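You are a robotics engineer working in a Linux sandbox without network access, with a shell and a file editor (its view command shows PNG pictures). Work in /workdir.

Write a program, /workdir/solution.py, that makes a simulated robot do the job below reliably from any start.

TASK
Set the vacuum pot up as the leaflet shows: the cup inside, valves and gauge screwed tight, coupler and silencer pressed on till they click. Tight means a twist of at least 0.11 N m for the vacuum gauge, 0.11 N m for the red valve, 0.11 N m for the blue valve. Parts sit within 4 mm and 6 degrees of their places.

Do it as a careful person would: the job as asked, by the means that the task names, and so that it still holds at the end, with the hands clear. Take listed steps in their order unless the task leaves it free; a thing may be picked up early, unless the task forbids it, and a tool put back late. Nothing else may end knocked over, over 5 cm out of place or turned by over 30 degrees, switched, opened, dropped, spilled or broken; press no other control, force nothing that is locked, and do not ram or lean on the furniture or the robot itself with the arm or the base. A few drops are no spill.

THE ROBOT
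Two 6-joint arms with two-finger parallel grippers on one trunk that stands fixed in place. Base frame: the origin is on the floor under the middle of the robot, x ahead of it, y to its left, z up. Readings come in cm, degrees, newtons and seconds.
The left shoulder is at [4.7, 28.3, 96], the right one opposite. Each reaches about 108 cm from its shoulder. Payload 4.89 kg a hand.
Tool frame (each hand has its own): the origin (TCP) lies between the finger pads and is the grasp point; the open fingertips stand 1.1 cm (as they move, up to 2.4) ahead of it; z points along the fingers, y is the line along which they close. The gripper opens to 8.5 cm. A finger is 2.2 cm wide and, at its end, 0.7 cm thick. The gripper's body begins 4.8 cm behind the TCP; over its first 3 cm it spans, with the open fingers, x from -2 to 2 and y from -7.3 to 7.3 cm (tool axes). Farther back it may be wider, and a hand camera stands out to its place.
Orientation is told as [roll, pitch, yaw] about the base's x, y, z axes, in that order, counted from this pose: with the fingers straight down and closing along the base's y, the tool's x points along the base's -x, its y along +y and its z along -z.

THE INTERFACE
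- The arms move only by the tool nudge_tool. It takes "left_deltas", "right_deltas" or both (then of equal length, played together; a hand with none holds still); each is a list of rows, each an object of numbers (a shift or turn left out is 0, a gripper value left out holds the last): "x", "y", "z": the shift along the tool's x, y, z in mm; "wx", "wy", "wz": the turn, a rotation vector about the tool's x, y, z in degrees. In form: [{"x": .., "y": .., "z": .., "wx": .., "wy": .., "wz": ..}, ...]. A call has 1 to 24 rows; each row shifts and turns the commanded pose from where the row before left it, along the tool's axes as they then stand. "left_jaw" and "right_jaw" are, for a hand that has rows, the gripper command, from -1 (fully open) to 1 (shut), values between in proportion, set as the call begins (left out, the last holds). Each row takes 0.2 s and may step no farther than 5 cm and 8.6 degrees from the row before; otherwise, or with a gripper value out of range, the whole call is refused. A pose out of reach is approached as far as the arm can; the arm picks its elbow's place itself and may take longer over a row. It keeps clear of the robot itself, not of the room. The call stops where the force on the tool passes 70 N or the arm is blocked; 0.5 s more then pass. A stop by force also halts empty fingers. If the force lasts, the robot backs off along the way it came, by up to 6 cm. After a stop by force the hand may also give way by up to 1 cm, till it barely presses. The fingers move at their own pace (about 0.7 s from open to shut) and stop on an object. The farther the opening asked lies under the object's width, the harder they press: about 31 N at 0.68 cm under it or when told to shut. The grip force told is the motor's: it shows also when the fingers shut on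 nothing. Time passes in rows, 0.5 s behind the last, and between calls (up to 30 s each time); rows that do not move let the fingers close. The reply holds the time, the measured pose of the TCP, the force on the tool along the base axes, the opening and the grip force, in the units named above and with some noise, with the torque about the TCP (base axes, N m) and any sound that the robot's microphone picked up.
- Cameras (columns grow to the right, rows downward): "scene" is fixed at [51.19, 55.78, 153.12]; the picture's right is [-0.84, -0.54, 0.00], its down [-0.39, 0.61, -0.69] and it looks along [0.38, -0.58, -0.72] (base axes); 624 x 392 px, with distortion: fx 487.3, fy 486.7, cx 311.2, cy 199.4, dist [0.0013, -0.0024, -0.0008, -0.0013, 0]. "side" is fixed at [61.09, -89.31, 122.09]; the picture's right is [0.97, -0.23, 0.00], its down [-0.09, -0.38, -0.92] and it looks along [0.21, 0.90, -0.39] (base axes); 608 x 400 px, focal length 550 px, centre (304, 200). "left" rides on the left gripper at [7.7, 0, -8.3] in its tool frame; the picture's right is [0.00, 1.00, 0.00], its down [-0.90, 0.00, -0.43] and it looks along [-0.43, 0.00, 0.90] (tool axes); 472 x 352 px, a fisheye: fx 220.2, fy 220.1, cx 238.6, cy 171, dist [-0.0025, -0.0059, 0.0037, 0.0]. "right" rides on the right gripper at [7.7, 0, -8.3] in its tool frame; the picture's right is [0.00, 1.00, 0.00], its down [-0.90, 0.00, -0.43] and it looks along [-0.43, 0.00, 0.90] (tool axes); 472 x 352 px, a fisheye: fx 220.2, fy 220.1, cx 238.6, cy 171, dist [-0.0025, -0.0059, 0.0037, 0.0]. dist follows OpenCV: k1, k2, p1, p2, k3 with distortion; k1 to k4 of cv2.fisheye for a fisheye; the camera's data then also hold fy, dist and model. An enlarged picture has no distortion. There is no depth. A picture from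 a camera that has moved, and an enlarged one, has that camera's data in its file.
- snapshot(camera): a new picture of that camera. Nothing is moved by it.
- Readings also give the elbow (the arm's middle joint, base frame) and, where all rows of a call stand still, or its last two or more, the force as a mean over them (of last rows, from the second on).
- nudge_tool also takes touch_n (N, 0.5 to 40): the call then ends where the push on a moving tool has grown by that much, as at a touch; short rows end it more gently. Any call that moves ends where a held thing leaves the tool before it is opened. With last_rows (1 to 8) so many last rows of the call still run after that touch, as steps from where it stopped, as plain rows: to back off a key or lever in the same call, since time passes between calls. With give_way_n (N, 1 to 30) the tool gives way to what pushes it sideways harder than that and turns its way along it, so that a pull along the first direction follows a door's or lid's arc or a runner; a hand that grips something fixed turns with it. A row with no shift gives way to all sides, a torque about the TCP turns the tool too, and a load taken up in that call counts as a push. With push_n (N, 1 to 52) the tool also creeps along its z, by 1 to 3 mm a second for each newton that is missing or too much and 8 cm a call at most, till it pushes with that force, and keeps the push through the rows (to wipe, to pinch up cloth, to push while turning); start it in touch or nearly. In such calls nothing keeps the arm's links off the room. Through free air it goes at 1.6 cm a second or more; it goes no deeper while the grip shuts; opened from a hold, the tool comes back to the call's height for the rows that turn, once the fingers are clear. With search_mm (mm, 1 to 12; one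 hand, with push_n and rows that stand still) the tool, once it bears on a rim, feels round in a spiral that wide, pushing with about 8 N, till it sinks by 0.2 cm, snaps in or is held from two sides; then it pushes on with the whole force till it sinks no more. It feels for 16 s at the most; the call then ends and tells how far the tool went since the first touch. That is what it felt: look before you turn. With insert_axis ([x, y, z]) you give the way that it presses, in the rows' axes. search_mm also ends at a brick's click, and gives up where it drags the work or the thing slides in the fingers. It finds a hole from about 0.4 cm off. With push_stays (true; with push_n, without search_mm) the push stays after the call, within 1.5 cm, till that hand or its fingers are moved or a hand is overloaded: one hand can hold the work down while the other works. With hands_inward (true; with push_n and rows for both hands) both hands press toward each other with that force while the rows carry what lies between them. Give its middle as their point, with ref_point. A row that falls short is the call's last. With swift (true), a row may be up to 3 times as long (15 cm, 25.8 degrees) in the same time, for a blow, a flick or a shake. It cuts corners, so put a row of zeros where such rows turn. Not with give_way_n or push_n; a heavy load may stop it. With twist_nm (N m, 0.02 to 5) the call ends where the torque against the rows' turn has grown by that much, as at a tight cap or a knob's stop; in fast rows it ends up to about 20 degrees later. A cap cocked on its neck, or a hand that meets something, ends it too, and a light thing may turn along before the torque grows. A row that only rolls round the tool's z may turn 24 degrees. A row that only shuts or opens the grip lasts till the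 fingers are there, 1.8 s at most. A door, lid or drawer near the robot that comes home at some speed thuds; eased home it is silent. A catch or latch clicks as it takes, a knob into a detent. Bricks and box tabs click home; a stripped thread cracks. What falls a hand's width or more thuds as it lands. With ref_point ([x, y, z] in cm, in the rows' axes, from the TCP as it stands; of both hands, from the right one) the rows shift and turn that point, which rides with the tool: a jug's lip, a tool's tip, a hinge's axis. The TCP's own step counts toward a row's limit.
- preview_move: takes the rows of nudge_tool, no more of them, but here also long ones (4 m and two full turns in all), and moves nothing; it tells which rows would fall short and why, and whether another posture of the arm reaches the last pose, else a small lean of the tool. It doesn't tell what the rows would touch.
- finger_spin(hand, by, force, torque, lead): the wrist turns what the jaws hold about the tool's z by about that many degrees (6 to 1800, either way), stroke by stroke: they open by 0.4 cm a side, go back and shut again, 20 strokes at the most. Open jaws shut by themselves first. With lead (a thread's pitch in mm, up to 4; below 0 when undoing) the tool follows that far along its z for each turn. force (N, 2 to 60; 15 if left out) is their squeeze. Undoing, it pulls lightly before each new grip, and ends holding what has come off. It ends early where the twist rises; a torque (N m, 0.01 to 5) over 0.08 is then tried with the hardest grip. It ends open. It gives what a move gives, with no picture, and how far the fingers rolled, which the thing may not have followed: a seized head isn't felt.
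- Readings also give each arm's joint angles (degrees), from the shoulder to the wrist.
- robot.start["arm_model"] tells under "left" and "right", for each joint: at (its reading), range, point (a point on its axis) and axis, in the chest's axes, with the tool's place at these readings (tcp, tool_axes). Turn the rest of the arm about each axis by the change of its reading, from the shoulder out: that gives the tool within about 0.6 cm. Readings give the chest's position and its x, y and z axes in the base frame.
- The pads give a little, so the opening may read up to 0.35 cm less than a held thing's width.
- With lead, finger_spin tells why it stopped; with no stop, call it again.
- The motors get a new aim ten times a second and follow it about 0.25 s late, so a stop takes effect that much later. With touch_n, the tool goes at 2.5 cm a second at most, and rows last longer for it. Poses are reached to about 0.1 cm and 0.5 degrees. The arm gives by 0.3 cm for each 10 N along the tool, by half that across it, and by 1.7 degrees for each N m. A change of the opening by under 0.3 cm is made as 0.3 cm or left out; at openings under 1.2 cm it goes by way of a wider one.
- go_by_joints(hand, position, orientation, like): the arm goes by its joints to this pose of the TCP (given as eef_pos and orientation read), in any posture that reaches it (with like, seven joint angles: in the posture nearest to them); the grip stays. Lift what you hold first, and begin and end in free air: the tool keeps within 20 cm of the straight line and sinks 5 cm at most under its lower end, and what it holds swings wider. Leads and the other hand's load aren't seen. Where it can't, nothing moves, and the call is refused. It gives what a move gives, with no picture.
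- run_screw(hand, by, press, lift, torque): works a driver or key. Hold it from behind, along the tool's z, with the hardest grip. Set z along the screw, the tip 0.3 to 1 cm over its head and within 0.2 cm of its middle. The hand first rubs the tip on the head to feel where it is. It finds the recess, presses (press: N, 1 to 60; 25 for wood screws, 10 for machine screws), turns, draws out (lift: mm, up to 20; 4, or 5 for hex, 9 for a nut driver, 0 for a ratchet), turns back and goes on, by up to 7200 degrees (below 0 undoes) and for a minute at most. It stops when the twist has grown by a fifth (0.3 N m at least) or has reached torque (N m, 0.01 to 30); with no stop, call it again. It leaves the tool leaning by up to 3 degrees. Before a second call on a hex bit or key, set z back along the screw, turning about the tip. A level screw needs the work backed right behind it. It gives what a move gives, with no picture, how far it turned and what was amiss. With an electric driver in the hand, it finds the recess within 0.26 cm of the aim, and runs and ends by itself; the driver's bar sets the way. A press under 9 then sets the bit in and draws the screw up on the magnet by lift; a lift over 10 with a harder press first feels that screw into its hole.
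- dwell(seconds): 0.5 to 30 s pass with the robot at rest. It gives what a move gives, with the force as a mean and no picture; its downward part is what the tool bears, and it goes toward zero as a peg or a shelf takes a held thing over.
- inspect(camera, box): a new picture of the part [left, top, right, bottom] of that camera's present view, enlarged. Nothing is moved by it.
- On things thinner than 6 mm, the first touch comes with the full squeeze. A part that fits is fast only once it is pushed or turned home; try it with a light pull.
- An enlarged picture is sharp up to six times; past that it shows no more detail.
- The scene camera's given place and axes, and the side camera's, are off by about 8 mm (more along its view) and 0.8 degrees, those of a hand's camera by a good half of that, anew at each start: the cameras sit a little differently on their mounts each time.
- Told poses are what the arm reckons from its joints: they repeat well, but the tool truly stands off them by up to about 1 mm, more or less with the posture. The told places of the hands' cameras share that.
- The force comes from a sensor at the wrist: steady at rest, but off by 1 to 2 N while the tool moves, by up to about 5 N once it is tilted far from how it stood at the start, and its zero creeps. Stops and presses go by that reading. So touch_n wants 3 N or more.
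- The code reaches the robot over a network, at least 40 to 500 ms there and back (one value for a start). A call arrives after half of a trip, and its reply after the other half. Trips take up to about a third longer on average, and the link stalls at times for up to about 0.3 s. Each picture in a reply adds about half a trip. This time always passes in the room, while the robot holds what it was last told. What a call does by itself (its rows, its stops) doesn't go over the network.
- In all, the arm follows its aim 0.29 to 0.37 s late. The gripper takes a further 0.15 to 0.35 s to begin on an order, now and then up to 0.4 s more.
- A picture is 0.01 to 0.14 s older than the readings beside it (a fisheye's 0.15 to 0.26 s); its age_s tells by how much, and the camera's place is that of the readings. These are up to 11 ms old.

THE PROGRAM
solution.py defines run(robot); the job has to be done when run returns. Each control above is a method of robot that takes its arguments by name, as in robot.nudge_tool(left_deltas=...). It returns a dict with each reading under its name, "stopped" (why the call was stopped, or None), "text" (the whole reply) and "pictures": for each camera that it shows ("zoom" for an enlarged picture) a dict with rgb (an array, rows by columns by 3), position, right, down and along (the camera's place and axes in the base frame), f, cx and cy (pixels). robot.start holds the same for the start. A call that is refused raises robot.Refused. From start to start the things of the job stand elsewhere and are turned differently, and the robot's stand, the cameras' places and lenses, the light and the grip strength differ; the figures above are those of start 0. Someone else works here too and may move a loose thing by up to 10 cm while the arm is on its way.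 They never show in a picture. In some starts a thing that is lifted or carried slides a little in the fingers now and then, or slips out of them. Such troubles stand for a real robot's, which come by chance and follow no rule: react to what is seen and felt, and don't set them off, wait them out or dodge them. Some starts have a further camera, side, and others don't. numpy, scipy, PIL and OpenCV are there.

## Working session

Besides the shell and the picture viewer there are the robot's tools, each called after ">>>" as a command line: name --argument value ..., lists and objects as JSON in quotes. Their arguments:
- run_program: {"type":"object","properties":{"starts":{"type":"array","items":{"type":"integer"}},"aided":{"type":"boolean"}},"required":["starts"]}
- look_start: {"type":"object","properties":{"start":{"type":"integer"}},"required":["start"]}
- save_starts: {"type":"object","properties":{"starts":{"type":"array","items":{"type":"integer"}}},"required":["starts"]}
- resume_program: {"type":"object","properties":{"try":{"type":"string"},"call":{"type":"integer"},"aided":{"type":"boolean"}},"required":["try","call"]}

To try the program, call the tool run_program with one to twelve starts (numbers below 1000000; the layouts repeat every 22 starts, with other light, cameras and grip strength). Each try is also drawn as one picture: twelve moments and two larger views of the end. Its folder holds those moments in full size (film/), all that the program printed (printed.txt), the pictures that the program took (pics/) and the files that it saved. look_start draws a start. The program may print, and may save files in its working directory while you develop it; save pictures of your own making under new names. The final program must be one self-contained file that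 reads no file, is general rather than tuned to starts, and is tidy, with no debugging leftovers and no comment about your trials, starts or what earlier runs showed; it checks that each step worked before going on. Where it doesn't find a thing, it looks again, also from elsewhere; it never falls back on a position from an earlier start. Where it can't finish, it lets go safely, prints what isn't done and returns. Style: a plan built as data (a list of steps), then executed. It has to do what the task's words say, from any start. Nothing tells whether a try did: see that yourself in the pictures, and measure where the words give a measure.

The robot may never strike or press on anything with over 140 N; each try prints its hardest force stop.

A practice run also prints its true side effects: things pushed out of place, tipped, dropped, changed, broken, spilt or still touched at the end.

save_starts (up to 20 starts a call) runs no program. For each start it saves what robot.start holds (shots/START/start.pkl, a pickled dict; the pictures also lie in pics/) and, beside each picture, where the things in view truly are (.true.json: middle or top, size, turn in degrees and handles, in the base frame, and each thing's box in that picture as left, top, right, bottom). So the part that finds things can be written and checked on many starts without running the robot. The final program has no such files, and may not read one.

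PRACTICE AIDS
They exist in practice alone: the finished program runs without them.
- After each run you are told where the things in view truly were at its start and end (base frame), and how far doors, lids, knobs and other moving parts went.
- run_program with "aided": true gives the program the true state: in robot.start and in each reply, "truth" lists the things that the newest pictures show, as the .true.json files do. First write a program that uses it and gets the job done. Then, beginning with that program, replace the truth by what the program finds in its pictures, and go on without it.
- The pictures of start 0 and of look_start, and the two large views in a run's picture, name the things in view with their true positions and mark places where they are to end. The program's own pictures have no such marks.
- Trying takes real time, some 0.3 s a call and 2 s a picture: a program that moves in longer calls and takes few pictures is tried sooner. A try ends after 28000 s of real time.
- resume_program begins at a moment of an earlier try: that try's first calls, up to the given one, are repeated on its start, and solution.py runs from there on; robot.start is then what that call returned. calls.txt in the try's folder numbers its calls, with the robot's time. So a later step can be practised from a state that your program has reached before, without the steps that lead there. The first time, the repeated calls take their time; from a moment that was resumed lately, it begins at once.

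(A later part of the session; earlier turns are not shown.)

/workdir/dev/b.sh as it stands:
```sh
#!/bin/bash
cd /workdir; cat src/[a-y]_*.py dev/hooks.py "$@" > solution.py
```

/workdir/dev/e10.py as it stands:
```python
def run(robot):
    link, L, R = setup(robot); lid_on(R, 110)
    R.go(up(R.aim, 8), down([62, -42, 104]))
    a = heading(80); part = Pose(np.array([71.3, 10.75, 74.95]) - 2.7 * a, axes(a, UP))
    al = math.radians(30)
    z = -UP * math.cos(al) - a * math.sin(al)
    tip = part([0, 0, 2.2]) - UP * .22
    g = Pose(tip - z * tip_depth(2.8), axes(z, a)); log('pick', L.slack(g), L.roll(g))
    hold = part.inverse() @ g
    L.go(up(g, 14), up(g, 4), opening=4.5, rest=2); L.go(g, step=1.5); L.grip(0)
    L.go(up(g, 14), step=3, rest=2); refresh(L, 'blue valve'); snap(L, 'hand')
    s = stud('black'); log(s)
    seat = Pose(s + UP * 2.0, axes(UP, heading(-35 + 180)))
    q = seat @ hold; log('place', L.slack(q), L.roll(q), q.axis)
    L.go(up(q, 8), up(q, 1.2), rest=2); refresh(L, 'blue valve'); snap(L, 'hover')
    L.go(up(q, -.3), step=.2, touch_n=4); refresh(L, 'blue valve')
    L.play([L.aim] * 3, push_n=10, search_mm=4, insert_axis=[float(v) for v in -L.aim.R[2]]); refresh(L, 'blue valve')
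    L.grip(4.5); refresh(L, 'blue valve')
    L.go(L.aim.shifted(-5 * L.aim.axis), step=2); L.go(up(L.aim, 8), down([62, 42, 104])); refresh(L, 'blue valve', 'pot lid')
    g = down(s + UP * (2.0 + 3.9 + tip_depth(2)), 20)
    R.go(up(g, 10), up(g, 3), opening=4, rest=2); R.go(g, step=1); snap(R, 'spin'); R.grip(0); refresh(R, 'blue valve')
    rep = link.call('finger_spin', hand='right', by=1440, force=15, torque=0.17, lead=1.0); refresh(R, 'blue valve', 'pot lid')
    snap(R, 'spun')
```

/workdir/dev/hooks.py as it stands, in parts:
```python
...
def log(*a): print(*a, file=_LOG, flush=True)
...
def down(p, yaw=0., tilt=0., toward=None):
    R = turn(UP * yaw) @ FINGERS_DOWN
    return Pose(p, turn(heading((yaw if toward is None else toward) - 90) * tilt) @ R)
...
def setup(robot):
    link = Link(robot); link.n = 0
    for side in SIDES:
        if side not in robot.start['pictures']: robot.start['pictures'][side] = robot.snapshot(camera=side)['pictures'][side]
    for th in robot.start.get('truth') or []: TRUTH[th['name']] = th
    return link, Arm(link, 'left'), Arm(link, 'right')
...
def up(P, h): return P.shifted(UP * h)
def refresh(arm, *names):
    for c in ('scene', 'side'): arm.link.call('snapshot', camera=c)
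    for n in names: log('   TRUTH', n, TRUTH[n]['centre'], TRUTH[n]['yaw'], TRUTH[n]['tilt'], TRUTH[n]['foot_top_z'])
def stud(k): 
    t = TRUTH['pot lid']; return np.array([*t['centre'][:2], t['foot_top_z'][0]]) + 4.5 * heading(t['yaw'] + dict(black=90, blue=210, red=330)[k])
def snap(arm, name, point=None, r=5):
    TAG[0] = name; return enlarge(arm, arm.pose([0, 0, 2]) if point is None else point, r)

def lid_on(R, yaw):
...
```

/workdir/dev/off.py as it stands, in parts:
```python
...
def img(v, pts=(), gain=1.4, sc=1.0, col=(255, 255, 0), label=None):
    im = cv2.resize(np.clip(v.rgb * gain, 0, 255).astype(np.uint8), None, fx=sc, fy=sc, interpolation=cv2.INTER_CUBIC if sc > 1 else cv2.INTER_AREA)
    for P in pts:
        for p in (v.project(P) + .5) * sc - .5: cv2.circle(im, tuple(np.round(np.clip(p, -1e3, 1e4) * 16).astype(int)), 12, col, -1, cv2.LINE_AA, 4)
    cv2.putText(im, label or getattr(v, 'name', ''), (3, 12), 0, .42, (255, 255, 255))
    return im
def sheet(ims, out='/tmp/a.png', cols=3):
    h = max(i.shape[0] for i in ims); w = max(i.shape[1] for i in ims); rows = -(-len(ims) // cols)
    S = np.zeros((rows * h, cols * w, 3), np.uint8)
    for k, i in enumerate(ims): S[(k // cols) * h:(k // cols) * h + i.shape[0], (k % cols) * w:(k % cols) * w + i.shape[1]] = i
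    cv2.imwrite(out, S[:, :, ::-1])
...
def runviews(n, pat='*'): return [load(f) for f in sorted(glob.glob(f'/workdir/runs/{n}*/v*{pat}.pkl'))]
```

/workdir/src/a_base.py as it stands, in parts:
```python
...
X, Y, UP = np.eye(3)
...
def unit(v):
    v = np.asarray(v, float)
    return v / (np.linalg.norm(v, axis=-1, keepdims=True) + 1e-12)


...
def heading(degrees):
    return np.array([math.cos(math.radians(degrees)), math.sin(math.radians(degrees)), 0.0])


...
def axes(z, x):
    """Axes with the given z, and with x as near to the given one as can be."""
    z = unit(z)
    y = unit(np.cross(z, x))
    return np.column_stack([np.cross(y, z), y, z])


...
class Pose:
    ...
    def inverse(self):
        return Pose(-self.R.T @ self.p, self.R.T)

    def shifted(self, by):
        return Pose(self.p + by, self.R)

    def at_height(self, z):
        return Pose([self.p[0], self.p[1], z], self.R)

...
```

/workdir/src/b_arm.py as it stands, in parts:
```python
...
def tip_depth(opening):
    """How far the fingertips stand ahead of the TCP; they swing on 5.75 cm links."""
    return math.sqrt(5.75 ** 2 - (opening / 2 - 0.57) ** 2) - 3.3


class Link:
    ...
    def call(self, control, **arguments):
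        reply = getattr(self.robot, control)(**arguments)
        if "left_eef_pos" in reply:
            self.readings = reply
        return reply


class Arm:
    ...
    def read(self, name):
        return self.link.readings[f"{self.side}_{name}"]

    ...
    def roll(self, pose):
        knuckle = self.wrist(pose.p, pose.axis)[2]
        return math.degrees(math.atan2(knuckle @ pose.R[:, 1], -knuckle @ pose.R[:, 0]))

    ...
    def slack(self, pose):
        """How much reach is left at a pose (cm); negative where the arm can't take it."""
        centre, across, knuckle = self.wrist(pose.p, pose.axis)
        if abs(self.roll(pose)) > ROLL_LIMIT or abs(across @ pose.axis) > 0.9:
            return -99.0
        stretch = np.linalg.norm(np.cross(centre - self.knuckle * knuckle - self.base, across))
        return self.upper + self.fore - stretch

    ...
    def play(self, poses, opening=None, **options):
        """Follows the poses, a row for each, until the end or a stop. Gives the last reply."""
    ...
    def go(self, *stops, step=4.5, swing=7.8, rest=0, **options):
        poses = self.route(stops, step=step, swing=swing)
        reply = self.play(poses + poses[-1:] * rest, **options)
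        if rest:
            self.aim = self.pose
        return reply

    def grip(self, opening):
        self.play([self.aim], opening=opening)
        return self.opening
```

```bash
cd /workdir; cat runs/013_start0/log.txt | grep -v snapsh | cut -c1-500; cd dev; python3 -c "
from off import *
sheet([img(v,sc=.7) for v in runviews('013_start0')],cols=4)"
```

```text
   TRUTH pot lid [94.1, -31.5, 75.8] 5.0 0 [74.0, 77.6]
   TRUTH vacuum pot [86.0, -12.4, 78.2] 50.0 0 [74.0, 82.5]
  [3] 61.1 nudge_ right=13 jaw=0.06 [94.06, -31.49, 81.97] [-0.2, 0.0, 5.0] F [-0.1, 0.0, 0.3] M [0.0, -0.02, 0.02] w 4.06 0.1 | 
  [4] 62.6 nudge_ right=2 [94.13, -31.44, 78.06] [0.1, 0.1, 5.0] F [-0.5, -0.3, 0.2] M [0.08, -0.04, 0.0] w 4.06 0.1 | 
  [5] 64.4 nudge_ right=1 jaw=1.0 [94.13, -31.46, 78.05] [0.2, 0.2, 5.0] F [0.4, -0.2, -0.4] M [0.02, -0.01, 0.04] w 2.42 30.9 | 
  [6] 66.1 nudge_ right=21 [93.84, -30.81, 89.98] [0.2, -0.3, 8.8] F [-0.4, -0.4, -0.2] M [0.08, -0.05, 0.0] w 0.0 21.3 | stopped in row 5 (right hand): the held thing left the tool; the commanded pose is now the measured one
   TRUTH pot lid [94.1, -31.5, 75.8] 5.0 0 [74.0, 77.6]
   TRUTH vacuum pot [86.0, -12.4, 78.2] 50.0 0 [74.0, 82.5]
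  [9] 69.1 nudge_ right=6 jaw=0.06 [94.07, -31.49, 82.0] [0.1, 0.0, 5.0] F [0.1, -0.1, 0.1] M [0.01, 0.01, 0.02] w 4.02 0.1 | 
  [10] 70.6 nudge_ right=3 [94.07, -31.47, 78.05] [0.1, 0.0, 5.0] F [-0.1, -0.7, 0.4] M [0.09, -0.02, 0.02] w 4.02 0.1 | 
  [11] 72.0 nudge_ right=1 jaw=1.0 [94.06, -31.47, 78.06] [0.1, 0.0, 5.0] F [0.1, -0.3, 0.2] M [-0.14, -0.02, 0.03] w 2.42 31.0 | 
  [12] 77.2 nudge_ right=21 [86.02, -12.36, 88.35] [0.2, -0.2, 109.9] F [0.0, 0.0, -3.6] M [0.01, -0.01, 0.02] w 2.42 30.8 | 
  [13] 79.4 nudge_ right=5 touch_n=10 [85.95, -12.43, 86.96] [0.0, 0.4, 109.9] F [0.2, 0.2, -2.7] M [-0.01, -0.06, 0.03] w 2.42 30.5 | stopped in row 5 (right hand): the force on the tool changed by as much as was asked; the commanded pose now lies on the row's line, as far along as the tool got
  [14] 80.9 nudge_ right=1 jaw=0.06 [85.96, -12.43, 86.97] [0.0, 0.4, 109.9] F [-0.3, 0.1, 0.4] M [-0.01, -0.03, 0.01] w 4.06 0.1 | 
  [15] 82.5 nudge_ right=4 [85.96, -12.4, 92.94] [0.0, 0.4, 109.9] F [-0.3, 0.2, -0.3] M [-0.03, -0.05, -0.01] w 4.06 0.1 | 
   TRUTH pot lid [85.9, -12.4, 84.7] 110.0 0 [82.9, 86.5]
   TRUTH vacuum pot [86.0, -12.4, 78.2] 50.0 0 [74.0, 82.5]
  [18] 87.7 nudge_ right=18 [62.08, -42.09, 103.91] [0.3, 0.0, 0.1] F [0.1, 0.2, -0.5] M [-0.04, 0.03, 0.0] w 4.06 0.0 | 
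pick 22.882899282657014 96.44844190388486
  [19] 92.4 nudge_ left=19 jaw=-0.06 [71.43, 11.46, 80.84] [0.1, -30.1, -100.0] F [0.6, 0.5, 0.2] M [-0.07, 0.07, -0.02] w 4.52 0.0 | 
  [20] 93.9 nudge_ left=3 [71.46, 11.45, 76.85] [0.1, -30.1, -100.0] F [0.3, 0.6, 0.1] M [-0.11, 0.04, 0.01] w 4.52 0.1 | 
  [21] 96.2 nudge_ left=1 jaw=1.0 [71.45, 11.46, 76.85] [0.2, -30.1, -100.0] F [0.4, 0.6, 0.9] M [-0.1, 0.05, 0.02] w 2.85 30.8 | 
  [22] 98.6 nudge_ left=7 [71.43, 11.43, 90.78] [0.1, -30.1, -100.0] F [0.5, 0.6, -1.5] M [-0.14, 0.07, -0.03] w 2.85 30.8 | 
   TRUTH blue valve [71.4, 10.6, 88.9] 171.0 90 [87.5, 90.3]
[ 81.67 -13.94  82.9 ]
place -99.0 -175.52807923696827 [ 0.71 -0.5  -0.5 ]
  [26] 105.5 nudge_ left=24 [77.73, -6.3, 94.7] [-44.9, 21.5, 64.5] F [2.2, 0.9, -2.3] M [-0.18, 0.11, -0.22] w 2.81 30.7 | 
  [27] 109.1 nudge_ left=13 [80.15, -12.89, 89.41] [-0.6, 59.8, 144.3] F [3.7, 0.8, -2.9] M [-0.2, 0.08, -0.33] w 2.81 30.6 | 
   TRUTH blue valve [81.7, -14.0, 88.6] 135.0 0 [85.9, 91.3]
  [31] 112.1 nudge_ left=8 touch_n=4 [80.15, -12.9, 88.98] [-0.7, 59.9, 144.3] F [3.6, 1.0, -1.7] M [-0.24, -0.01, -0.36] w 2.81 31.3 | stopped in row 6 (left hand): the force on the tool changed by as much as was asked; the commanded pose now lies on the row's line, as far along as the tool got
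   TRUTH blue valve [81.7, -14.0, 88.2] 135.0 0 [85.5, 90.9]
  [34] 120.6 nudge_ left=3 push_n=10 search_mm=4 insert_axis=[-0.8651514205697046, 0.006126957094762547, 0.5014733092428564] [80.31, -12.55, 88.08] [-0.1, 60.6, 144.8] F [2.9, 1.4, -1.3] M [-0.22, 0.02, -0.35] w 2.81 30.1 | the left tool went since the first touch: [0.18, 0.34, -0.9] / stopped in row 3 (left hand): it sank and bears again, or is held from two sides; the commanded pose is now the measured one
   TRUTH blue valve [81.8, -13.7, 87.3] 135.0 1 [84.6, 90.0]
  [37] 123.0 nudge_ left=1 jaw=-0.06 [80.31, -12.56, 88.08] [-0.1, 60.6, 144.8] F [3.2, 1.0, -2.3] M [-0.24, 0.01, -0.35] w 4.52 0.1 | 
   TRUTH blue valve [81.9, -13.7, 87.3] 135.0 0 [84.6, 90.0]
  [40] 125.2 nudge_ left=3 [76.75, -10.03, 90.52] [-0.1, 60.7, 144.8] F [3.4, 1.1, -2.5] M [-0.2, 0.0, -0.36] w 4.52 0.2 | 
  [41] 130.9 nudge_ left=24 [62.01, 41.99, 103.99] [-0.1, 0.2, -0.2] F [-0.3, -0.6, 0.3] M [0.1, -0.03, 0.0] w 4.52 0.1 | 
   TRUTH blue valve [81.9, -13.7, 87.3] 135.0 0 [84.6, 90.0]
   TRUTH pot lid [85.9, -12.4, 84.7] 110.0 0 [82.9, 86.5]
  [44] 134.9 nudge_ right=12 jaw=0.06 [81.61, -13.94, 94.15] [0.3, 0.0, 20.3] F [0.1, -0.1, 0.2] M [0.03, 0.04, 0.0] w 4.06 0.0 | 
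  [45] 136.4 nudge_ right=3 [81.72, -13.87, 91.32] [-0.1, 0.0, 19.9] F [-0.3, -0.3, -0.2] M [0.06, -0.03, 0.0] w 4.06 0.0 | 
  [47] 138.4 nudge_ right=1 jaw=1.0 [81.73, -13.89, 91.29] [-0.1, 0.0, 19.9] F [-0.2, -0.1, 0.5] M [0.04, -0.03, 0.0] w 0.86 31.0 | 
   TRUTH blue valve [81.9, -13.7, 87.3] 135.0 0 [84.6, 90.0]
  [50] 202.8 finger by=1440 force=15 torque=0.17 lead=1.0 [81.72, -13.85, 91.34] [-0.3, 0.3, -140.1] F [-0.4, -0.4, -0.8] M [0.08, -0.04, -0.01] w 1.44 0.1 | fingers rolled: 1060.0 / strokes: 7
   TRUTH blue valve [81.7, -13.6, 87.3] 157.0 0 [84.6, 90.0]
   TRUTH pot lid [85.9, -12.4, 84.7] 110.0 0 [82.9, 86.5]
```

```bash
cd /workdir; python3 - <<'E'
s=open('dev/e10.py').read()
s=s.replace("lid_on(R, 110)","lid_on(R, -10)").replace("stud('black')","stud('blue')").replace("axes(z, a))","axes(z, -a))")
s=s.replace("axes(UP, heading(-35 + 180))","axes(UP, heading(-25 + 180))").replace("[71.3, 10.75, 74.95]","[71.0, 10.8, 74.95]").replace("2.0 + 3.9","2.0 + 3.8")
open('dev/e10.py','w').write(s)
E
dev/b.sh dev/e10.py
```

```text
(no output)
```

>>> resume_program --try "007_start0" --call 35 --aided true

```text
start 0: the program ran to its end; ended at 187 s after 48 calls; force stops 0; side effects: none; picture: runs/014_start0/film.png
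truly, at the start (base frame, cm): vacuum pot middle [94.4, -8.1, 78.2], turned 49.0 degrees; silicone cup middle [72.9, 21.2, 77.0], turned 102.0 degrees; gasket middle [88.6, 19.0, 74.9], turned -84.0 degrees; pot lid middle [94.1, -31.5, 75.8], turned 5.0 degrees; red valve middle [70.5, -6.1, 75.2], turned -161.0 degrees; blue valve middle [71.0, 10.8, 75.0], turned 170.0 degrees; vacuum gauge middle [76.9, 2.4, 77.6], turned -69.0 degrees; hose coupler middle [75.3, -29.8, 75.0], turned -14.0 degrees; silencer middle [78.1, -31.6, 74.8], turned -57.0 degrees; fittings board middle [75.3, -12.0, 74.9], turned -90.0 degrees
truly, at the end (base frame, cm): vacuum pot middle [86.0, -12.4, 78.2], turned 50.0 degrees; silicone cup middle [86.0, -12.4, 77.9], turned 102.0 degrees; gasket middle [86.0, -12.4, 82.7], turned -102.0 degrees; pot lid middle [86.0, -12.4, 84.7], turned -10.0 degrees; red valve middle [70.5, -6.1, 75.2], turned -161.0 degrees; blue valve middle [81.9, -13.7, 87.3], turned 156.0 degrees; vacuum gauge middle [76.9, 2.4, 77.6], turned -69.0 degrees; hose coupler middle [75.3, -29.8, 75.0], turned -14.0 degrees; silencer middle [78.1, -31.6, 74.8], turned -57.0 degrees; fittings board middle [75.3, -12.0, 74.9], turned -90.0 degrees; thumb nut middle [87.5, 57.0, 85.3], turned -90.0 degrees; vacuum pot leaflet middle [117.9, -6.0, 87.3], turned -90.0 degrees; clogged roller middle [87.5, 57.0, 80.7], turned -90.0 degrees; scrap tray middle [80.0, 69.0, 75.6], turned -90.0 degrees
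```

```bash
cd /workdir; cat runs/014_start0/log.txt | grep -v snapsh | tail -n 26 | cut -c1-420; cd dev; python3 -c "
from off import *
sheet([img(v,sc=.7) for v in runviews('013_start0')+runviews('014_start0')],cols=4)"
```

```text
  [13] 81.9 nudge_ left=17 jaw=-0.06 [71.13, 11.41, 80.93] [-0.2, 30.1, 79.8] F [0.1, 0.1, -0.1] M [-0.05, 0.0, 0.01] w 4.52 0.0 | 
  [14] 83.4 nudge_ left=3 [71.08, 11.49, 76.8] [-0.2, 30.2, 79.8] F [0.2, 0.5, 0.4] M [-0.06, 0.03, 0.0] w 4.52 0.1 | 
  [15] 84.9 nudge_ left=1 jaw=1.0 [71.08, 11.48, 76.76] [-0.2, 30.1, 79.8] F [0.2, 0.3, 0.3] M [-0.06, 0.11, -0.02] w 2.85 30.9 | 
  [16] 87.2 nudge_ left=7 [71.06, 11.49, 90.77] [-0.2, 30.1, 79.8] F [0.2, 0.4, -1.5] M [-0.12, 0.01, -0.01] w 2.85 30.7 | 
   TRUTH blue valve [71.0, 10.8, 89.0] 170.0 90 [87.5, 90.5]
[ 81.77 -13.94  82.9 ]
place 15.860326405333765 -2.1563271642525854 [ 0.78 -0.37 -0.5 ]
  [20] 94.1 nudge_ left=24 [80.26, -13.09, 89.39] [0.0, -59.8, -24.9] F [3.5, 1.1, -3.2] M [-0.18, 0.01, -0.29] w 2.85 31.0 | 
   TRUTH blue valve [81.8, -13.9, 88.7] 137.0 0 [86.0, 91.4]
  [24] 97.2 nudge_ left=8 touch_n=4 [80.13, -13.16, 88.94] [0.0, -59.9, -24.9] F [4.4, 1.0, -1.9] M [-0.16, -0.04, -0.32] w 2.85 30.5 | stopped in row 6 (left hand): the force on the tool changed by as much as was asked; the commanded pose now lies on the row's line, as far along as the tool got
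   TRUTH blue valve [81.7, -14.0, 88.2] 137.0 0 [85.5, 90.9]
  [27] 104.7 nudge_ left=3 push_n=10 search_mm=4 insert_axis=[0.8651514205697044, -2.7755575615628914e-17, 0.5015107371594573] [80.49, -12.9, 88.31] [0.1, -60.6, -24.9] F [3.7, 1.0, -1.8] M [-0.17, -0.03, -0.34] w 2.85 30.8 | the left tool went since the first touch: [0.36, 0.24, -0.6] / stopped in row 3 (left hand): it sank and bears again, or is held from two sides; the commanded pose is now the measured one
   TRUTH blue valve [82.1, -13.7, 87.6] 137.0 0 [84.9, 90.3]
  [30] 107.0 nudge_ left=1 jaw=-0.06 [80.49, -12.9, 88.31] [0.0, -60.6, -24.9] F [3.5, 1.3, -2.5] M [-0.19, -0.04, -0.34] w 4.52 0.1 | 
   TRUTH blue valve [82.1, -13.7, 87.6] 137.0 0 [84.9, 90.3]
  [33] 109.4 nudge_ left=3 [76.53, -11.07, 90.77] [0.0, -60.7, -24.9] F [3.7, 0.8, -2.6] M [-0.16, -0.04, -0.3] w 4.52 0.1 | 
  [34] 113.3 nudge_ left=15 [62.01, 41.98, 103.93] [-0.2, -0.2, -0.2] F [0.1, -0.3, 0.3] M [0.07, 0.03, -0.01] w 4.52 0.0 | 
   TRUTH blue valve [82.1, -13.7, 87.6] 137.0 0 [84.9, 90.3]
   TRUTH pot lid [86.1, -12.4, 84.7] -10.0 0 [82.9, 86.5]
  [37] 117.4 nudge_ right=12 jaw=0.06 [81.69, -13.9, 94.1] [0.2, 0.1, 20.0] F [0.1, -0.1, 0.0] M [0.01, 0.01, 0.02] w 4.06 0.1 | 
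  [38] 118.8 nudge_ right=3 [81.77, -13.98, 91.12] [0.2, 0.1, 20.0] F [-0.6, -0.4, 0.4] M [0.07, -0.09, 0.01] w 4.06 0.0 | 
  [40] 120.9 nudge_ right=1 jaw=1.0 [81.77, -14.0, 91.14] [0.2, 0.1, 20.0] F [0.0, -1.2, 0.8] M [0.09, -0.02, 0.01] w 2.18 31.1 | 
   TRUTH blue valve [82.1, -13.7, 87.6] 137.0 0 [84.9, 90.3]
  [43] 186.1 finger by=1440 force=15 torque=0.17 lead=1.0 [81.87, -13.96, 90.83] [0.4, 0.7, -139.5] F [-0.4, -0.1, -0.2] M [0.01, -0.06, -0.01] w 3.24 0.1 | fingers rolled: 1060.0 / strokes: 7
   TRUTH blue valve [81.9, -13.7, 87.3] 156.0 0 [84.6, 90.0]
   TRUTH pot lid [86.0, -12.4, 84.7] -10.0 0 [82.9, 86.5]
```

View /tmp/a.png

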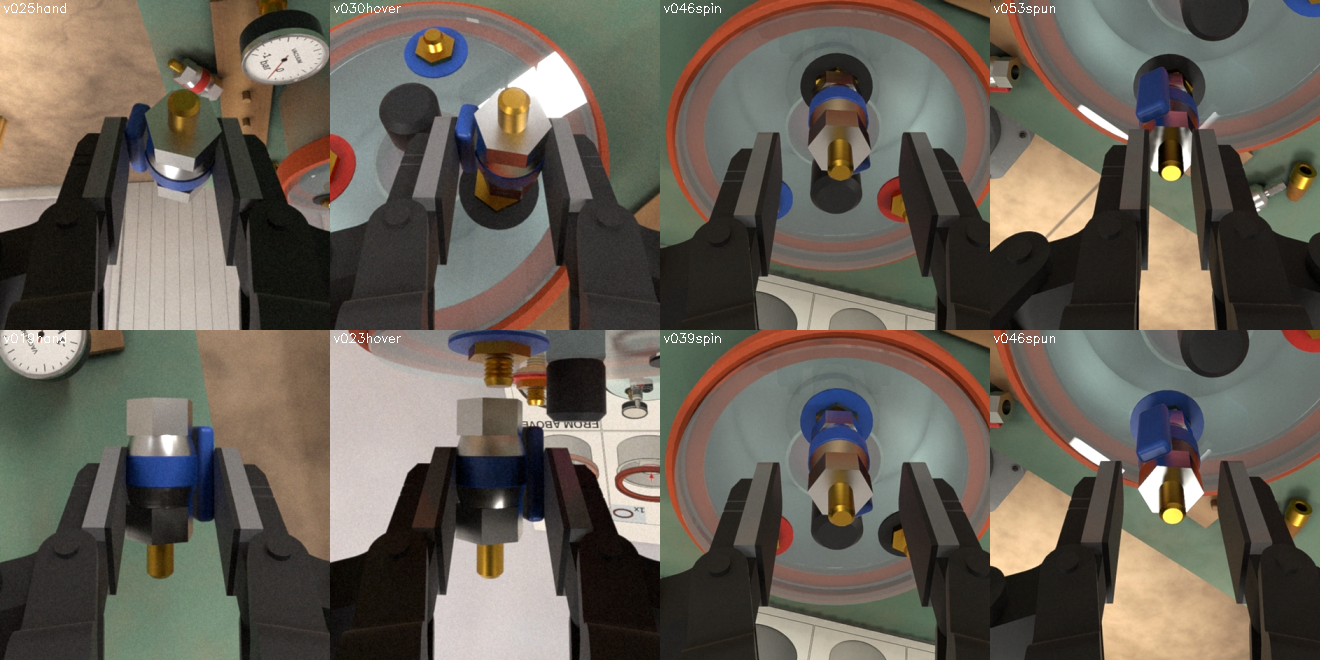

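```bash
cd /workdir; cat > dev/e11.py <<'E'
def run(robot):
    link, L, R = setup(robot)
    for k in range(2):
        rep = link.call('finger_spin', hand='right', by=360, force=15, torque=0.17, lead=1.0); refresh(R, 'blue valve', 'pot lid')
    R.aim = R.pose; R.go(up(R.aim, 8), opening=4, rest=2)
    a = unit(heading(213) - UP * .14); part = Pose(np.array([78.1, -31.6, 74.75]) - 1.75 * a, axes(a, UP))
    al = math.radians(15)
    z = -part.R[:, 0] * math.cos(al) - a * math.sin(al)
    tip = part([-.5, 0, 1.15])
    g = Pose(tip - z * tip_depth(1.8), axes(z, -a)); log('pick', R.slack(g), R.roll(g))
    hold = part.inverse() @ g
    R.go(g.at_height(99), up(g, 4), opening=2.5, rest=2); R.go(g, step=.5, touch_n=5); snap(R, 'pick'); R.grip(0)
    R.go(up(g, 18), step=3, rest=2); refresh(R, 'silencer'); snap(R, 'hand')
    s = stud('blue'); log(s)
    seat = Pose(s + UP * 6.0, axes(UP, heading(25 + 180)))
    q = seat @ hold; log('place', R.slack(q), R.roll(q), q.axis)
    R.go(up(q, 8).shifted(-8 * q.axis), up(q, 2.), rest=2); refresh(R, 'silencer'); snap(R, 'hover')
    R.go(up(q, -.3), step=.2, touch_n=4); refresh(R, 'silencer')
    ax = [float(v) for v in -R.aim.R[2]]
    R.play([R.aim] * 3, push_n=4, search_mm=4, insert_axis=ax); refresh(R, 'silencer'); snap(R, 'on')
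    R.grip(3); refresh(R, 'silencer'); snap(R, 'free')
    R.go(R.aim.shifted(-5 * R.aim.axis), step=2); R.go(up(R.aim, 8)); refresh(R, 'silencer', 'pot lid')
    g = down(s + UP * (6.0 + 3.5 + tip_depth(0.3)), 20)
    R.go(up(g, 4), up(g, 1.8), opening=0, rest=2); R.go(up(g, -.3), step=.2, touch_n=3); refresh(R, 'silencer')
    for f in (6, 10, 15, 20, 25, 32):
        R.play([R.aim] * 3, push_n=f); refresh(R, 'silencer')
    R.go(up(R.aim, 4))
E
dev/b.sh dev/e11.py; tail -5 runs/014_start0/calls.txt
```

```text
79 121.5 s snapshot
80 186.1 s finger_spin
81 186.4 s snapshot
82 186.7 s snapshot
83 187.0 s inspect
```

>>> resume_program --try "014_start0" --call 80 --aided true

```text
start 0: the program ran to its end; ended at 295 s after 61 calls; force stops 0; side effects: none; picture: runs/015_start0/film.png
truly, at the start (base frame, cm): vacuum pot middle [94.4, -8.1, 78.2], turned 49.0 degrees; silicone cup middle [72.9, 21.2, 77.0], turned 102.0 degrees; gasket middle [88.6, 19.0, 74.9], turned -84.0 degrees; pot lid middle [94.1, -31.5, 75.8], turned 5.0 degrees; red valve middle [70.5, -6.1, 75.2], turned -161.0 degrees; blue valve middle [71.0, 10.8, 75.0], turned 170.0 degrees; vacuum gauge middle [76.9, 2.4, 77.6], turned -69.0 degrees; hose coupler middle [75.3, -29.8, 75.0], turned -14.0 degrees; silencer middle [78.1, -31.6, 74.8], turned -57.0 degrees; fittings board middle [75.3, -12.0, 74.9], turned -90.0 degrees
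truly, at the end (base frame, cm): vacuum pot middle [86.1, -12.4, 78.2], turned 50.0 degrees; silicone cup middle [86.0, -12.4, 77.9], turned 102.0 degrees; gasket middle [86.0, -12.5, 82.7], turned -103.0 degrees; pot lid middle [86.1, -12.6, 84.7], turned -15.0 degrees; red valve middle [70.5, -6.1, 75.2], turned -161.0 degrees; blue valve middle [81.9, -13.6, 87.3], turned 134.0 degrees; vacuum gauge middle [76.9, 2.4, 77.6], turned -69.0 degrees; hose coupler middle [75.1, -29.9, 75.0], turned -97.0 degrees; silencer middle [78.4, -31.5, 74.8], turned -60.0 degrees; fittings board middle [75.3, -12.0, 74.9], turned -90.0 degrees; thumb nut middle [87.5, 57.0, 85.3], turned -90.0 degrees; clogged roller middle [87.5, 57.0, 80.7], turned -90.0 degrees; vacuum pot leaflet middle [117.9, -6.0, 87.3], turned -90.0 degrees; scrap tray middle [80.0, 69.0, 75.6], turned -90.0 degrees
```

```bash
cd /workdir; cat runs/015_start0/log.txt | grep -v snapsh | cut -c1-420; cd dev; python3 -c "
from off import *
sheet([img(v,sc=.6) for v in runviews('015_start0')],cols=5)"
```

```text
  [1] 207.3 finger by=360 force=15 torque=0.17 lead=1.0 [81.74, -13.85, 90.95] [-0.7, 0.2, 27.8] F [-0.6, -0.1, 0.0] M [0.02, -0.08, 0.0] w 3.28 0.0 | fingers rolled: 1.0 / strokes: 2 / stopped: the twist at the wrist rose to the torque asked for
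   TRUTH blue valve [81.9, -13.6, 87.3] 141.0 0 [84.6, 90.0]
   TRUTH pot lid [85.9, -12.4, 84.7] -11.0 0 [82.9, 86.5]
  [4] 220.2 finger by=360 force=15 torque=0.17 lead=1.0 [81.75, -13.77, 90.94] [-0.6, 0.1, 25.2] F [0.1, 0.1, -0.1] M [-0.01, 0.03, -0.01] w 3.31 0.1 | fingers rolled: 1.0 / strokes: 2 / stopped: the twist at the wrist rose to the torque asked for
   TRUTH blue valve [81.9, -13.6, 87.3] 134.0 0 [84.6, 90.0]
   TRUTH pot lid [86.0, -12.6, 84.7] -15.0 0 [82.9, 86.5]
  [7] 222.6 nudge_ right=4 jaw=0.06 [81.7, -13.75, 98.99] [-0.6, 0.1, 25.2] F [-0.2, 0.0, -0.5] M [-0.01, -0.01, -0.02] w 4.06 0.0 | 
pick 28.504991966894984 141.81701946484395
  [8] 228.4 nudge_ right=24 jaw=0.41 [77.88, -31.76, 95.27] [0.0, 22.9, -146.9] F [-0.6, 0.0, 1.3] M [-0.02, 0.0, 0.02] w 2.54 0.1 | 
  [9] 230.4 nudge_ right=6 jaw=0.41 [77.88, -31.81, 80.49] [0.0, 22.9, -146.9] F [-0.1, 0.1, 1.3] M [-0.02, 0.05, 0.02] w 2.54 0.0 | 
  [10] 232.9 nudge_ right=8 touch_n=5 [77.89, -31.77, 77.65] [-0.1, 22.8, -146.9] F [0.0, 0.2, 2.1] M [-0.06, 0.08, 0.0] w 2.54 0.1 | stopped in row 8 (right hand): the force on the tool changed by as much as was asked; the commanded pose now lies on the row's line, as far along as the tool got
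  [12] 234.9 nudge_ right=1 jaw=1.0 [77.92, -31.82, 78.03] [0.2, 22.9, -146.8] F [-2.2, -1.6, 8.9] M [-0.03, 0.07, 0.0] w 0.0 20.8 | 
  [13] 236.2 nudge_ right=8 [77.84, -31.74, 84.82] [0.1, 22.9, -146.9] F [-0.2, 0.0, 0.6] M [-0.01, 0.02, 0.0] w 0.0 22.6 | stopped in row 3 (right hand): the held thing left the tool; the commanded pose is now the measured one
   TRUTH silencer [78.4, -31.5, 74.8] -60.0 98 [73.7, 75.9]
[ 81.65 -13.76  82.9 ]
place 29.741831586651656 -5.536203185406267 [ 0.88  0.41 -0.26]
  [17] 243.0 nudge_ right=24 [72.99, -17.85, 100.73] [0.1, -74.8, 24.9] F [0.7, -1.6, 0.7] M [0.09, 0.07, 0.32] w 0.0 23.3 | 
  [18] 244.8 nudge_ right=5 [79.94, -14.52, 92.68] [0.3, -74.8, 24.7] F [0.2, -1.4, 0.9] M [0.06, 0.09, 0.28] w 0.0 22.4 | 
   TRUTH silencer [78.4, -31.5, 74.8] -60.0 98 [73.7, 75.9]
  [22] 248.3 nudge_ right=12 touch_n=4 [79.92, -14.53, 91.71] [0.0, -75.1, 24.9] F [0.4, -0.7, 1.8] M [0.02, 0.12, 0.22] w 0.0 22.5 | stopped in row 8 (right hand): the force on the tool changed by as much as was asked; the commanded pose now lies on the row's line, as far along as the tool got
   TRUTH silencer [78.4, -31.5, 74.8] -60.0 98 [73.7, 75.9]
  [25] 266.5 nudge_ right=3 push_n=4 search_mm=4 insert_axis=[0.9663760793213293, 2.7755575615628914e-17, 0.25713279315469617] [79.83, -14.21, 91.7] [-0.1, -75.2, 25.0] F [0.6, -0.9, 3.9] M [0.07, 0.04, 0.25] w 0.0 22.1 | the right tool went since the first touch: [-0.09, 0.32, 0.0]
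   TRUTH silencer [78.4, -31.5, 74.8] -60.0 98 [73.7, 75.9]
  [29] 269.2 nudge_ right=1 jaw=0.29 [79.8, -14.18, 91.57] [-0.1, -75.2, 25.0] F [0.4, -1.2, 0.6] M [0.09, 0.06, 0.27] w 3.0 0.2 | 
   TRUTH silencer [78.4, -31.5, 74.8] -60.0 98 [73.7, 75.9]
  [33] 271.8 nudge_ right=3 [75.4, -16.2, 92.86] [-0.2, -75.2, 25.0] F [1.2, -1.1, 0.8] M [0.07, 0.12, 0.28] w 3.0 0.0 | 
  [34] 273.1 nudge_ right=2 [75.48, -16.22, 100.84] [0.0, -75.1, 24.9] F [0.5, -1.1, 0.4] M [0.09, 0.02, 0.25] w 3.0 0.0 | 
   TRUTH silencer [78.4, -31.5, 74.8] -60.0 98 [73.7, 75.9]
   TRUTH pot lid [86.0, -12.6, 84.7] -15.0 0 [82.9, 86.5]
  [37] 277.3 nudge_ right=13 jaw=1.0 [81.59, -13.67, 96.53] [-0.1, -0.1, 20.3] F [-0.1, 0.4, 0.4] M [-0.06, -0.02, 0.01] w 0.0 25.1 | 
  [38] 280.4 nudge_ right=10 touch_n=3 [81.65, -13.75, 94.54] [-0.1, -0.1, 19.8] F [-0.4, 0.0, 0.6] M [0.0, -0.07, 0.0] w 0.0 24.5 | 
   TRUTH silencer [78.4, -31.5, 74.8] -60.0 98 [73.7, 75.9]
  [41] 282.5 nudge_ right=3 push_n=6 [81.64, -13.76, 93.81] [-0.1, -0.1, 19.8] F [-0.1, 0.2, 0.7] M [-0.01, -0.01, 0.01] w 0.0 24.7 | 
   TRUTH silencer [78.4, -31.5, 74.8] -60.0 98 [73.7, 75.9]
  [44] 284.7 nudge_ right=3 push_n=10 [81.66, -13.73, 92.6] [-0.1, -0.1, 19.8] F [-0.4, 0.0, 0.4] M [0.0, -0.05, 0.01] w 0.0 24.8 | 
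   TRUTH silencer [78.4, -31.5, 74.8] -60.0 98 [73.7, 75.9]
  [47] 286.9 nudge_ right=3 push_n=15 [81.65, -13.74, 92.41] [0.0, -0.1, 19.8] F [-3.1, -1.3, 16.1] M [-0.04, 0.03, -0.01] w 0.0 21.7 | 
   TRUTH silencer [78.4, -31.5, 74.8] -60.0 98 [73.7, 75.9]
  [50] 289.1 nudge_ right=3 push_n=20 [81.65, -13.74, 92.41] [0.0, -0.1, 19.7] F [-4.2, -0.7, 20.0] M [-0.14, 0.01, -0.01] w 0.0 20.4 | 
   TRUTH silencer [78.4, -31.5, 74.8] -60.0 98 [73.7, 75.9]
  [53] 291.3 nudge_ right=3 push_n=25 [81.65, -13.73, 92.41] [-0.1, -0.2, 19.7] F [-5.2, -1.3, 25.4] M [-0.12, 0.02, -0.02] w 0.0 21.2 | 
   TRUTH silencer [78.4, -31.5, 74.8] -60.0 98 [73.7, 75.9]
  [56] 293.5 nudge_ right=3 push_n=32 [81.65, -13.72, 92.4] [-0.2, -0.3, 19.7] F [-6.1, -2.2, 32.8] M [-0.09, 0.08, -0.02] w 0.0 20.6 | 
   TRUTH silencer [78.4, -31.5, 74.8] -60.0 98 [73.7, 75.9]
  [59] 295.3 nudge_ right=1 [81.71, -13.8, 94.57] [0.2, 0.2, 19.8] F [-0.4, -0.3, -0.3] M [0.06, -0.03, -0.01] w 0.0 24.4 | 
```

View /tmp/a.png

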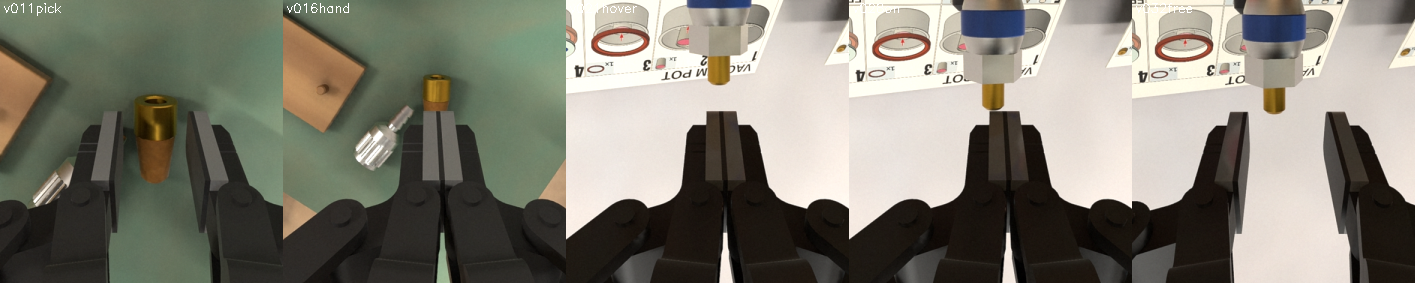

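```bash
cd /workdir; python3 - <<'E'
s=open('dev/e11.py').read()
a=s.index("    for k in range(2)"); b=s.index("    a = unit(")
s=s[:a]+"    refresh(R, 'pot lid', 'silencer', 'blue valve')\n"+s[b:]
s=s.replace("heading(213)","heading(210)").replace("[78.1, -31.6, 74.75]","[78.4, -31.5, 74.75]").replace("g.at_height(99), ","up(g, 6), ").replace("opening=2.5","opening=2.8")
open('dev/e11.py','w').write(s)
E
dev/b.sh dev/e11.py; sed -n 91,95p runs/015_start0/calls.txt
```

```text
91 230.4 s nudge_tool
92 232.9 s nudge_tool
93 233.2 s inspect
94 234.9 s nudge_tool
95 236.2 s nudge_tool
```

>>> resume_program --try "015_start0" --call 95 --aided true

```text
start 0: the program ran to its end; ended at 304 s after 55 calls; force stops 0; side effects: none; picture: runs/016_start0/film.png
truly, at the start (base frame, cm): vacuum pot middle [94.4, -8.1, 78.2], turned 49.0 degrees; silicone cup middle [72.9, 21.2, 77.0], turned 102.0 degrees; gasket middle [88.6, 19.0, 74.9], turned -84.0 degrees; pot lid middle [94.1, -31.5, 75.8], turned 5.0 degrees; red valve middle [70.5, -6.1, 75.2], turned -161.0 degrees; blue valve middle [71.0, 10.8, 75.0], turned 170.0 degrees; vacuum gauge middle [76.9, 2.4, 77.6], turned -69.0 degrees; hose coupler middle [75.3, -29.8, 75.0], turned -14.0 degrees; silencer middle [78.1, -31.6, 74.8], turned -57.0 degrees; fittings board middle [75.3, -12.0, 74.9], turned -90.0 degrees
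truly, at the end (base frame, cm): vacuum pot middle [86.1, -12.4, 78.2], turned 50.0 degrees; silicone cup middle [86.0, -12.4, 77.9], turned 102.0 degrees; gasket middle [86.0, -12.5, 82.7], turned -103.0 degrees; pot lid middle [86.0, -12.6, 84.7], turned -15.0 degrees; red valve middle [70.5, -6.1, 75.2], turned -161.0 degrees; blue valve middle [81.9, -13.6, 87.3], turned 134.0 degrees; vacuum gauge middle [76.9, 2.4, 77.6], turned -69.0 degrees; hose coupler middle [74.9, -30.3, 75.0], turned -92.0 degrees; silencer middle [78.6, -31.4, 74.8], turned -60.0 degrees; fittings board middle [75.3, -12.0, 74.9], turned -90.0 degrees; thumb nut middle [87.5, 57.0, 85.3], turned -90.0 degrees; clogged roller middle [87.5, 57.0, 80.7], turned -90.0 degrees; vacuum pot leaflet middle [117.9, -6.0, 87.3], turned -90.0 degrees; scrap tray middle [80.0, 69.0, 75.6], turned -90.0 degrees
```

```bash
cd /workdir; cat runs/016_start0/log.txt | grep -v snapsh | cut -c1-420; cd dev; python3 -c "
from off import *
sheet([img(v,sc=.6) for v in runviews('016_start0')],cols=5)"
```

```text
   TRUTH pot lid [86.0, -12.6, 84.7] -15.0 0 [82.9, 86.5]
   TRUTH silencer [78.4, -31.5, 74.8] -60.0 98 [73.7, 75.9]
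   TRUTH blue valve [81.9, -13.6, 87.3] 134.0 0 [84.6, 90.0]
pick 28.388781404684885 145.23130310738608
  [3] 239.3 nudge_ right=4 jaw=0.34 [78.08, -31.66, 80.58] [0.0, 22.9, -150.1] F [-0.3, -0.1, 1.3] M [-0.01, 0.02, 0.03] w 2.81 0.0 | 
  [4] 241.9 nudge_ right=8 touch_n=5 [78.21, -31.59, 77.53] [-0.1, 22.9, -150.2] F [0.0, 0.3, 2.1] M [-0.01, 0.02, 0.0] w 2.81 0.0 | stopped in row 8 (right hand): the force on the tool changed by as much as was asked; the commanded pose now lies on the row's line, as far along as the tool got
  [6] 243.7 nudge_ right=1 jaw=1.0 [78.24, -31.65, 78.06] [0.3, 23.1, -150.0] F [-1.6, -1.9, 11.4] M [-0.04, 0.06, -0.01] w 0.0 20.9 | 
  [7] 245.1 nudge_ right=8 [78.2, -31.69, 84.66] [0.2, 23.1, -149.6] F [-0.5, -0.1, 0.6] M [0.01, -0.01, 0.0] w 0.0 25.2 | stopped in row 3 (right hand): the held thing left the tool; the commanded pose is now the measured one
   TRUTH silencer [78.6, -31.4, 74.8] -60.0 98 [73.7, 75.9]
[ 81.65 -13.76  82.9 ]
place 29.75145610289001 -5.535961347987913 [ 0.88  0.41 -0.26]
  [11] 252.0 nudge_ right=24 [72.95, -17.83, 100.72] [-0.5, -74.9, 25.3] F [0.7, -1.1, 0.9] M [0.07, 0.1, 0.26] w 0.0 24.6 | 
  [12] 253.9 nudge_ right=5 [79.93, -14.58, 92.71] [-0.3, -74.9, 25.1] F [0.7, -1.0, 0.6] M [0.06, 0.08, 0.26] w 0.0 24.8 | 
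   TRUTH silencer [78.6, -31.4, 74.8] -60.0 98 [73.7, 75.9]
  [16] 257.2 nudge_ right=12 touch_n=4 [79.91, -14.6, 91.71] [-0.3, -75.0, 25.2] F [1.1, -1.1, 2.8] M [0.02, 0.19, 0.28] w 0.0 21.6 | stopped in row 8 (right hand): the force on the tool changed by as much as was asked; the commanded pose now lies on the row's line, as far along as the tool got
   TRUTH silencer [78.6, -31.4, 74.8] -60.0 98 [73.7, 75.9]
  [19] 275.6 nudge_ right=3 push_n=4 search_mm=4 insert_axis=[0.9659258262890686, 0.0013551671590393832, 0.2588154972750891] [79.83, -14.96, 91.73] [-0.2, -75.1, 25.1] F [0.3, 0.3, 4.0] M [0.11, 0.0, 0.16] w 0.0 25.4 | the right tool went since the first touch: [-0.08, -0.35, 0.0]
   TRUTH silencer [78.6, -31.4, 74.8] -60.0 98 [73.7, 75.9]
  [23] 278.4 nudge_ right=1 jaw=0.29 [79.86, -15.02, 91.51] [-0.2, -75.1, 25.1] F [1.0, -0.4, 1.2] M [0.04, 0.17, 0.2] w 3.0 0.1 | 
   TRUTH silencer [78.6, -31.4, 74.8] -60.0 98 [73.7, 75.9]
  [27] 280.8 nudge_ right=3 [75.43, -17.08, 92.83] [-0.2, -75.1, 25.1] F [1.1, -0.9, 0.6] M [0.07, 0.09, 0.27] w 3.0 0.2 | 
  [28] 282.2 nudge_ right=2 [75.44, -17.12, 100.85] [-0.1, -75.0, 25.1] F [0.7, -1.3, 0.6] M [0.08, 0.07, 0.27] w 3.0 0.1 | 
   TRUTH silencer [78.6, -31.4, 74.8] -60.0 98 [73.7, 75.9]
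   TRUTH pot lid [86.0, -12.6, 84.7] -15.0 0 [82.9, 86.5]
  [31] 286.5 nudge_ right=13 jaw=1.0 [81.65, -13.82, 96.49] [0.2, 0.0, 20.3] F [-0.5, -0.2, 0.4] M [0.02, -0.08, -0.01] w 0.0 24.8 | 
  [32] 289.4 nudge_ right=10 touch_n=3 [81.66, -13.8, 94.46] [0.2, 0.0, 20.2] F [-0.1, -0.2, 0.5] M [0.03, -0.01, 0.0] w 0.0 25.2 | 
   TRUTH silencer [78.6, -31.4, 74.8] -60.0 98 [73.7, 75.9]
  [35] 291.6 nudge_ right=3 push_n=6 [81.64, -13.81, 93.76] [0.2, 0.0, 20.2] F [-0.1, -0.3, 0.1] M [0.04, 0.01, 0.0] w 0.0 25.3 | 
   TRUTH silencer [78.6, -31.4, 74.8] -60.0 98 [73.7, 75.9]
  [38] 293.8 nudge_ right=3 push_n=10 [81.67, -13.78, 92.59] [0.2, 0.0, 20.2] F [-0.4, -0.2, -0.1] M [0.04, -0.06, -0.01] w 0.0 25.1 | 
   TRUTH silencer [78.6, -31.4, 74.8] -60.0 98 [73.7, 75.9]
  [41] 296.0 nudge_ right=3 push_n=15 [81.66, -13.78, 92.42] [-0.1, -0.1, 19.8] F [-2.7, -1.0, 14.8] M [0.0, 0.0, 0.05] w 0.0 20.8 | 
   TRUTH silencer [78.6, -31.4, 74.8] -60.0 98 [73.7, 75.9]
  [44] 298.1 nudge_ right=3 push_n=20 [81.66, -13.77, 92.41] [-0.1, -0.1, 19.7] F [-3.6, -1.5, 20.2] M [0.0, 0.04, 0.0] w 0.0 21.1 | 
   TRUTH silencer [78.6, -31.4, 74.8] -60.0 98 [73.7, 75.9]
  [47] 300.3 nudge_ right=3 push_n=25 [81.67, -13.77, 92.41] [-0.2, -0.2, 19.7] F [-3.9, -1.0, 25.6] M [-0.07, 0.09, -0.01] w 0.0 21.0 | 
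   TRUTH silencer [78.6, -31.4, 74.8] -60.0 98 [73.7, 75.9]
  [50] 302.5 nudge_ right=3 push_n=32 [81.67, -13.77, 92.41] [-0.2, -0.5, 19.7] F [-2.4, -0.4, 31.2] M [-0.01, 0.05, -0.01] w 0.0 20.8 | 
   TRUTH silencer [78.6, -31.4, 74.8] -60.0 98 [73.7, 75.9]
  [53] 304.3 nudge_ right=1 [81.69, -13.78, 94.61] [-0.3, 0.0, 19.7] F [0.1, 0.0, -0.5] M [0.02, 0.02, -0.01] w 0.0 24.7 | 
```

View /tmp/a.png

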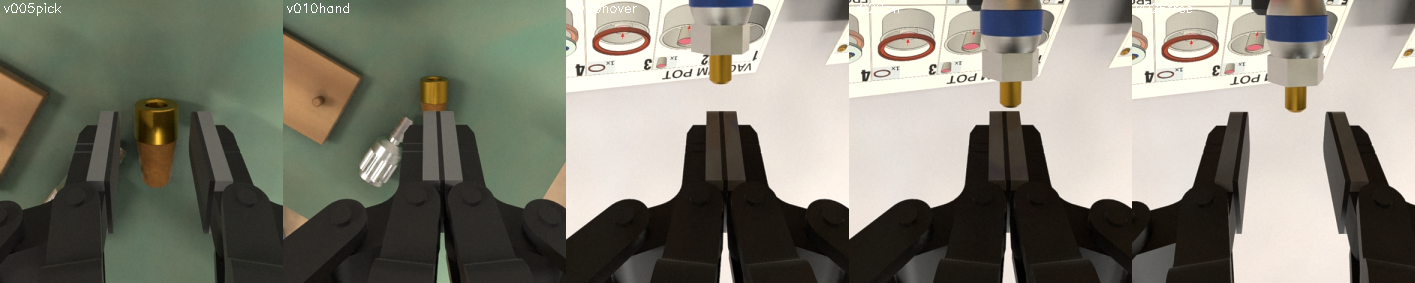

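```bash
cd /workdir; python3 - <<'E'
s=open('dev/e11.py').read()
s=s.replace("    a = unit(","    g = down([73.9, -30.3, 76.7], 0); R.go(up(g, 8), up(g, 4), opening=3.5, rest=2); R.go(g, step=1, touch_n=5); R.grip(0); R.go(up(g, 1), up(g, 1).shifted([-3, -4, 0]), g.shifted([-3, -4, 0]), step=1); R.grip(3.5); R.go(up(R.aim, 6))\n    a = unit(")
s=s.replace("[78.4, -31.5, 74.75]","[78.6, -31.4, 74.75]").replace("R.grip(0)\n    R.go(up(g, 18)","assert R.grip(0) > 1\n    R.go(up(g, 18)")
open('dev/e11.py','w').write(s)
E
dev/b.sh dev/e11.py; sed -n 101,103p runs/016_start0/calls.txt
```

```text
101 241.9 s nudge_tool
102 242.2 s inspect
103 243.7 s nudge_tool
```

>>> resume_program --try "016_start0" --call 102 --aided true

```text
start 0: the program ran to its end; ended at 332 s after 61 calls; force stops 0; side effects: none; picture: runs/017_start0/film.png
truly, at the start (base frame, cm): vacuum pot middle [94.4, -8.1, 78.2], turned 49.0 degrees; silicone cup middle [72.9, 21.2, 77.0], turned 102.0 degrees; gasket middle [88.6, 19.0, 74.9], turned -84.0 degrees; pot lid middle [94.1, -31.5, 75.8], turned 5.0 degrees; red valve middle [70.5, -6.1, 75.2], turned -161.0 degrees; blue valve middle [71.0, 10.8, 75.0], turned 170.0 degrees; vacuum gauge middle [76.9, 2.4, 77.6], turned -69.0 degrees; hose coupler middle [75.3, -29.8, 75.0], turned -14.0 degrees; silencer middle [78.1, -31.6, 74.8], turned -57.0 degrees; fittings board middle [75.3, -12.0, 74.9], turned -90.0 degrees
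truly, at the end (base frame, cm): vacuum pot middle [86.0, -12.4, 78.2], turned 49.0 degrees; silicone cup middle [85.9, -12.4, 77.9], turned 101.0 degrees; gasket middle [85.9, -12.4, 82.7], turned -105.0 degrees; pot lid middle [85.9, -12.2, 84.7], turned -14.0 degrees; red valve middle [70.5, -6.1, 75.2], turned -161.0 degrees; blue valve middle [81.8, -13.3, 87.3], turned 135.0 degrees; vacuum gauge middle [76.9, 2.4, 77.6], turned -69.0 degrees; hose coupler middle [71.8, -34.2, 75.0], turned -89.0 degrees; silencer middle [81.6, -13.5, 90.6], turned 115.0 degrees; fittings board middle [75.3, -12.0, 74.9], turned -90.0 degrees; thumb nut middle [87.5, 57.0, 85.3], turned -90.0 degrees; clogged roller middle [87.5, 57.0, 80.7], turned -90.0 degrees; vacuum pot leaflet middle [117.9, -6.0, 87.3], turned -90.0 degrees; scrap tray middle [80.0, 69.0, 75.6], turned -90.0 degrees
```

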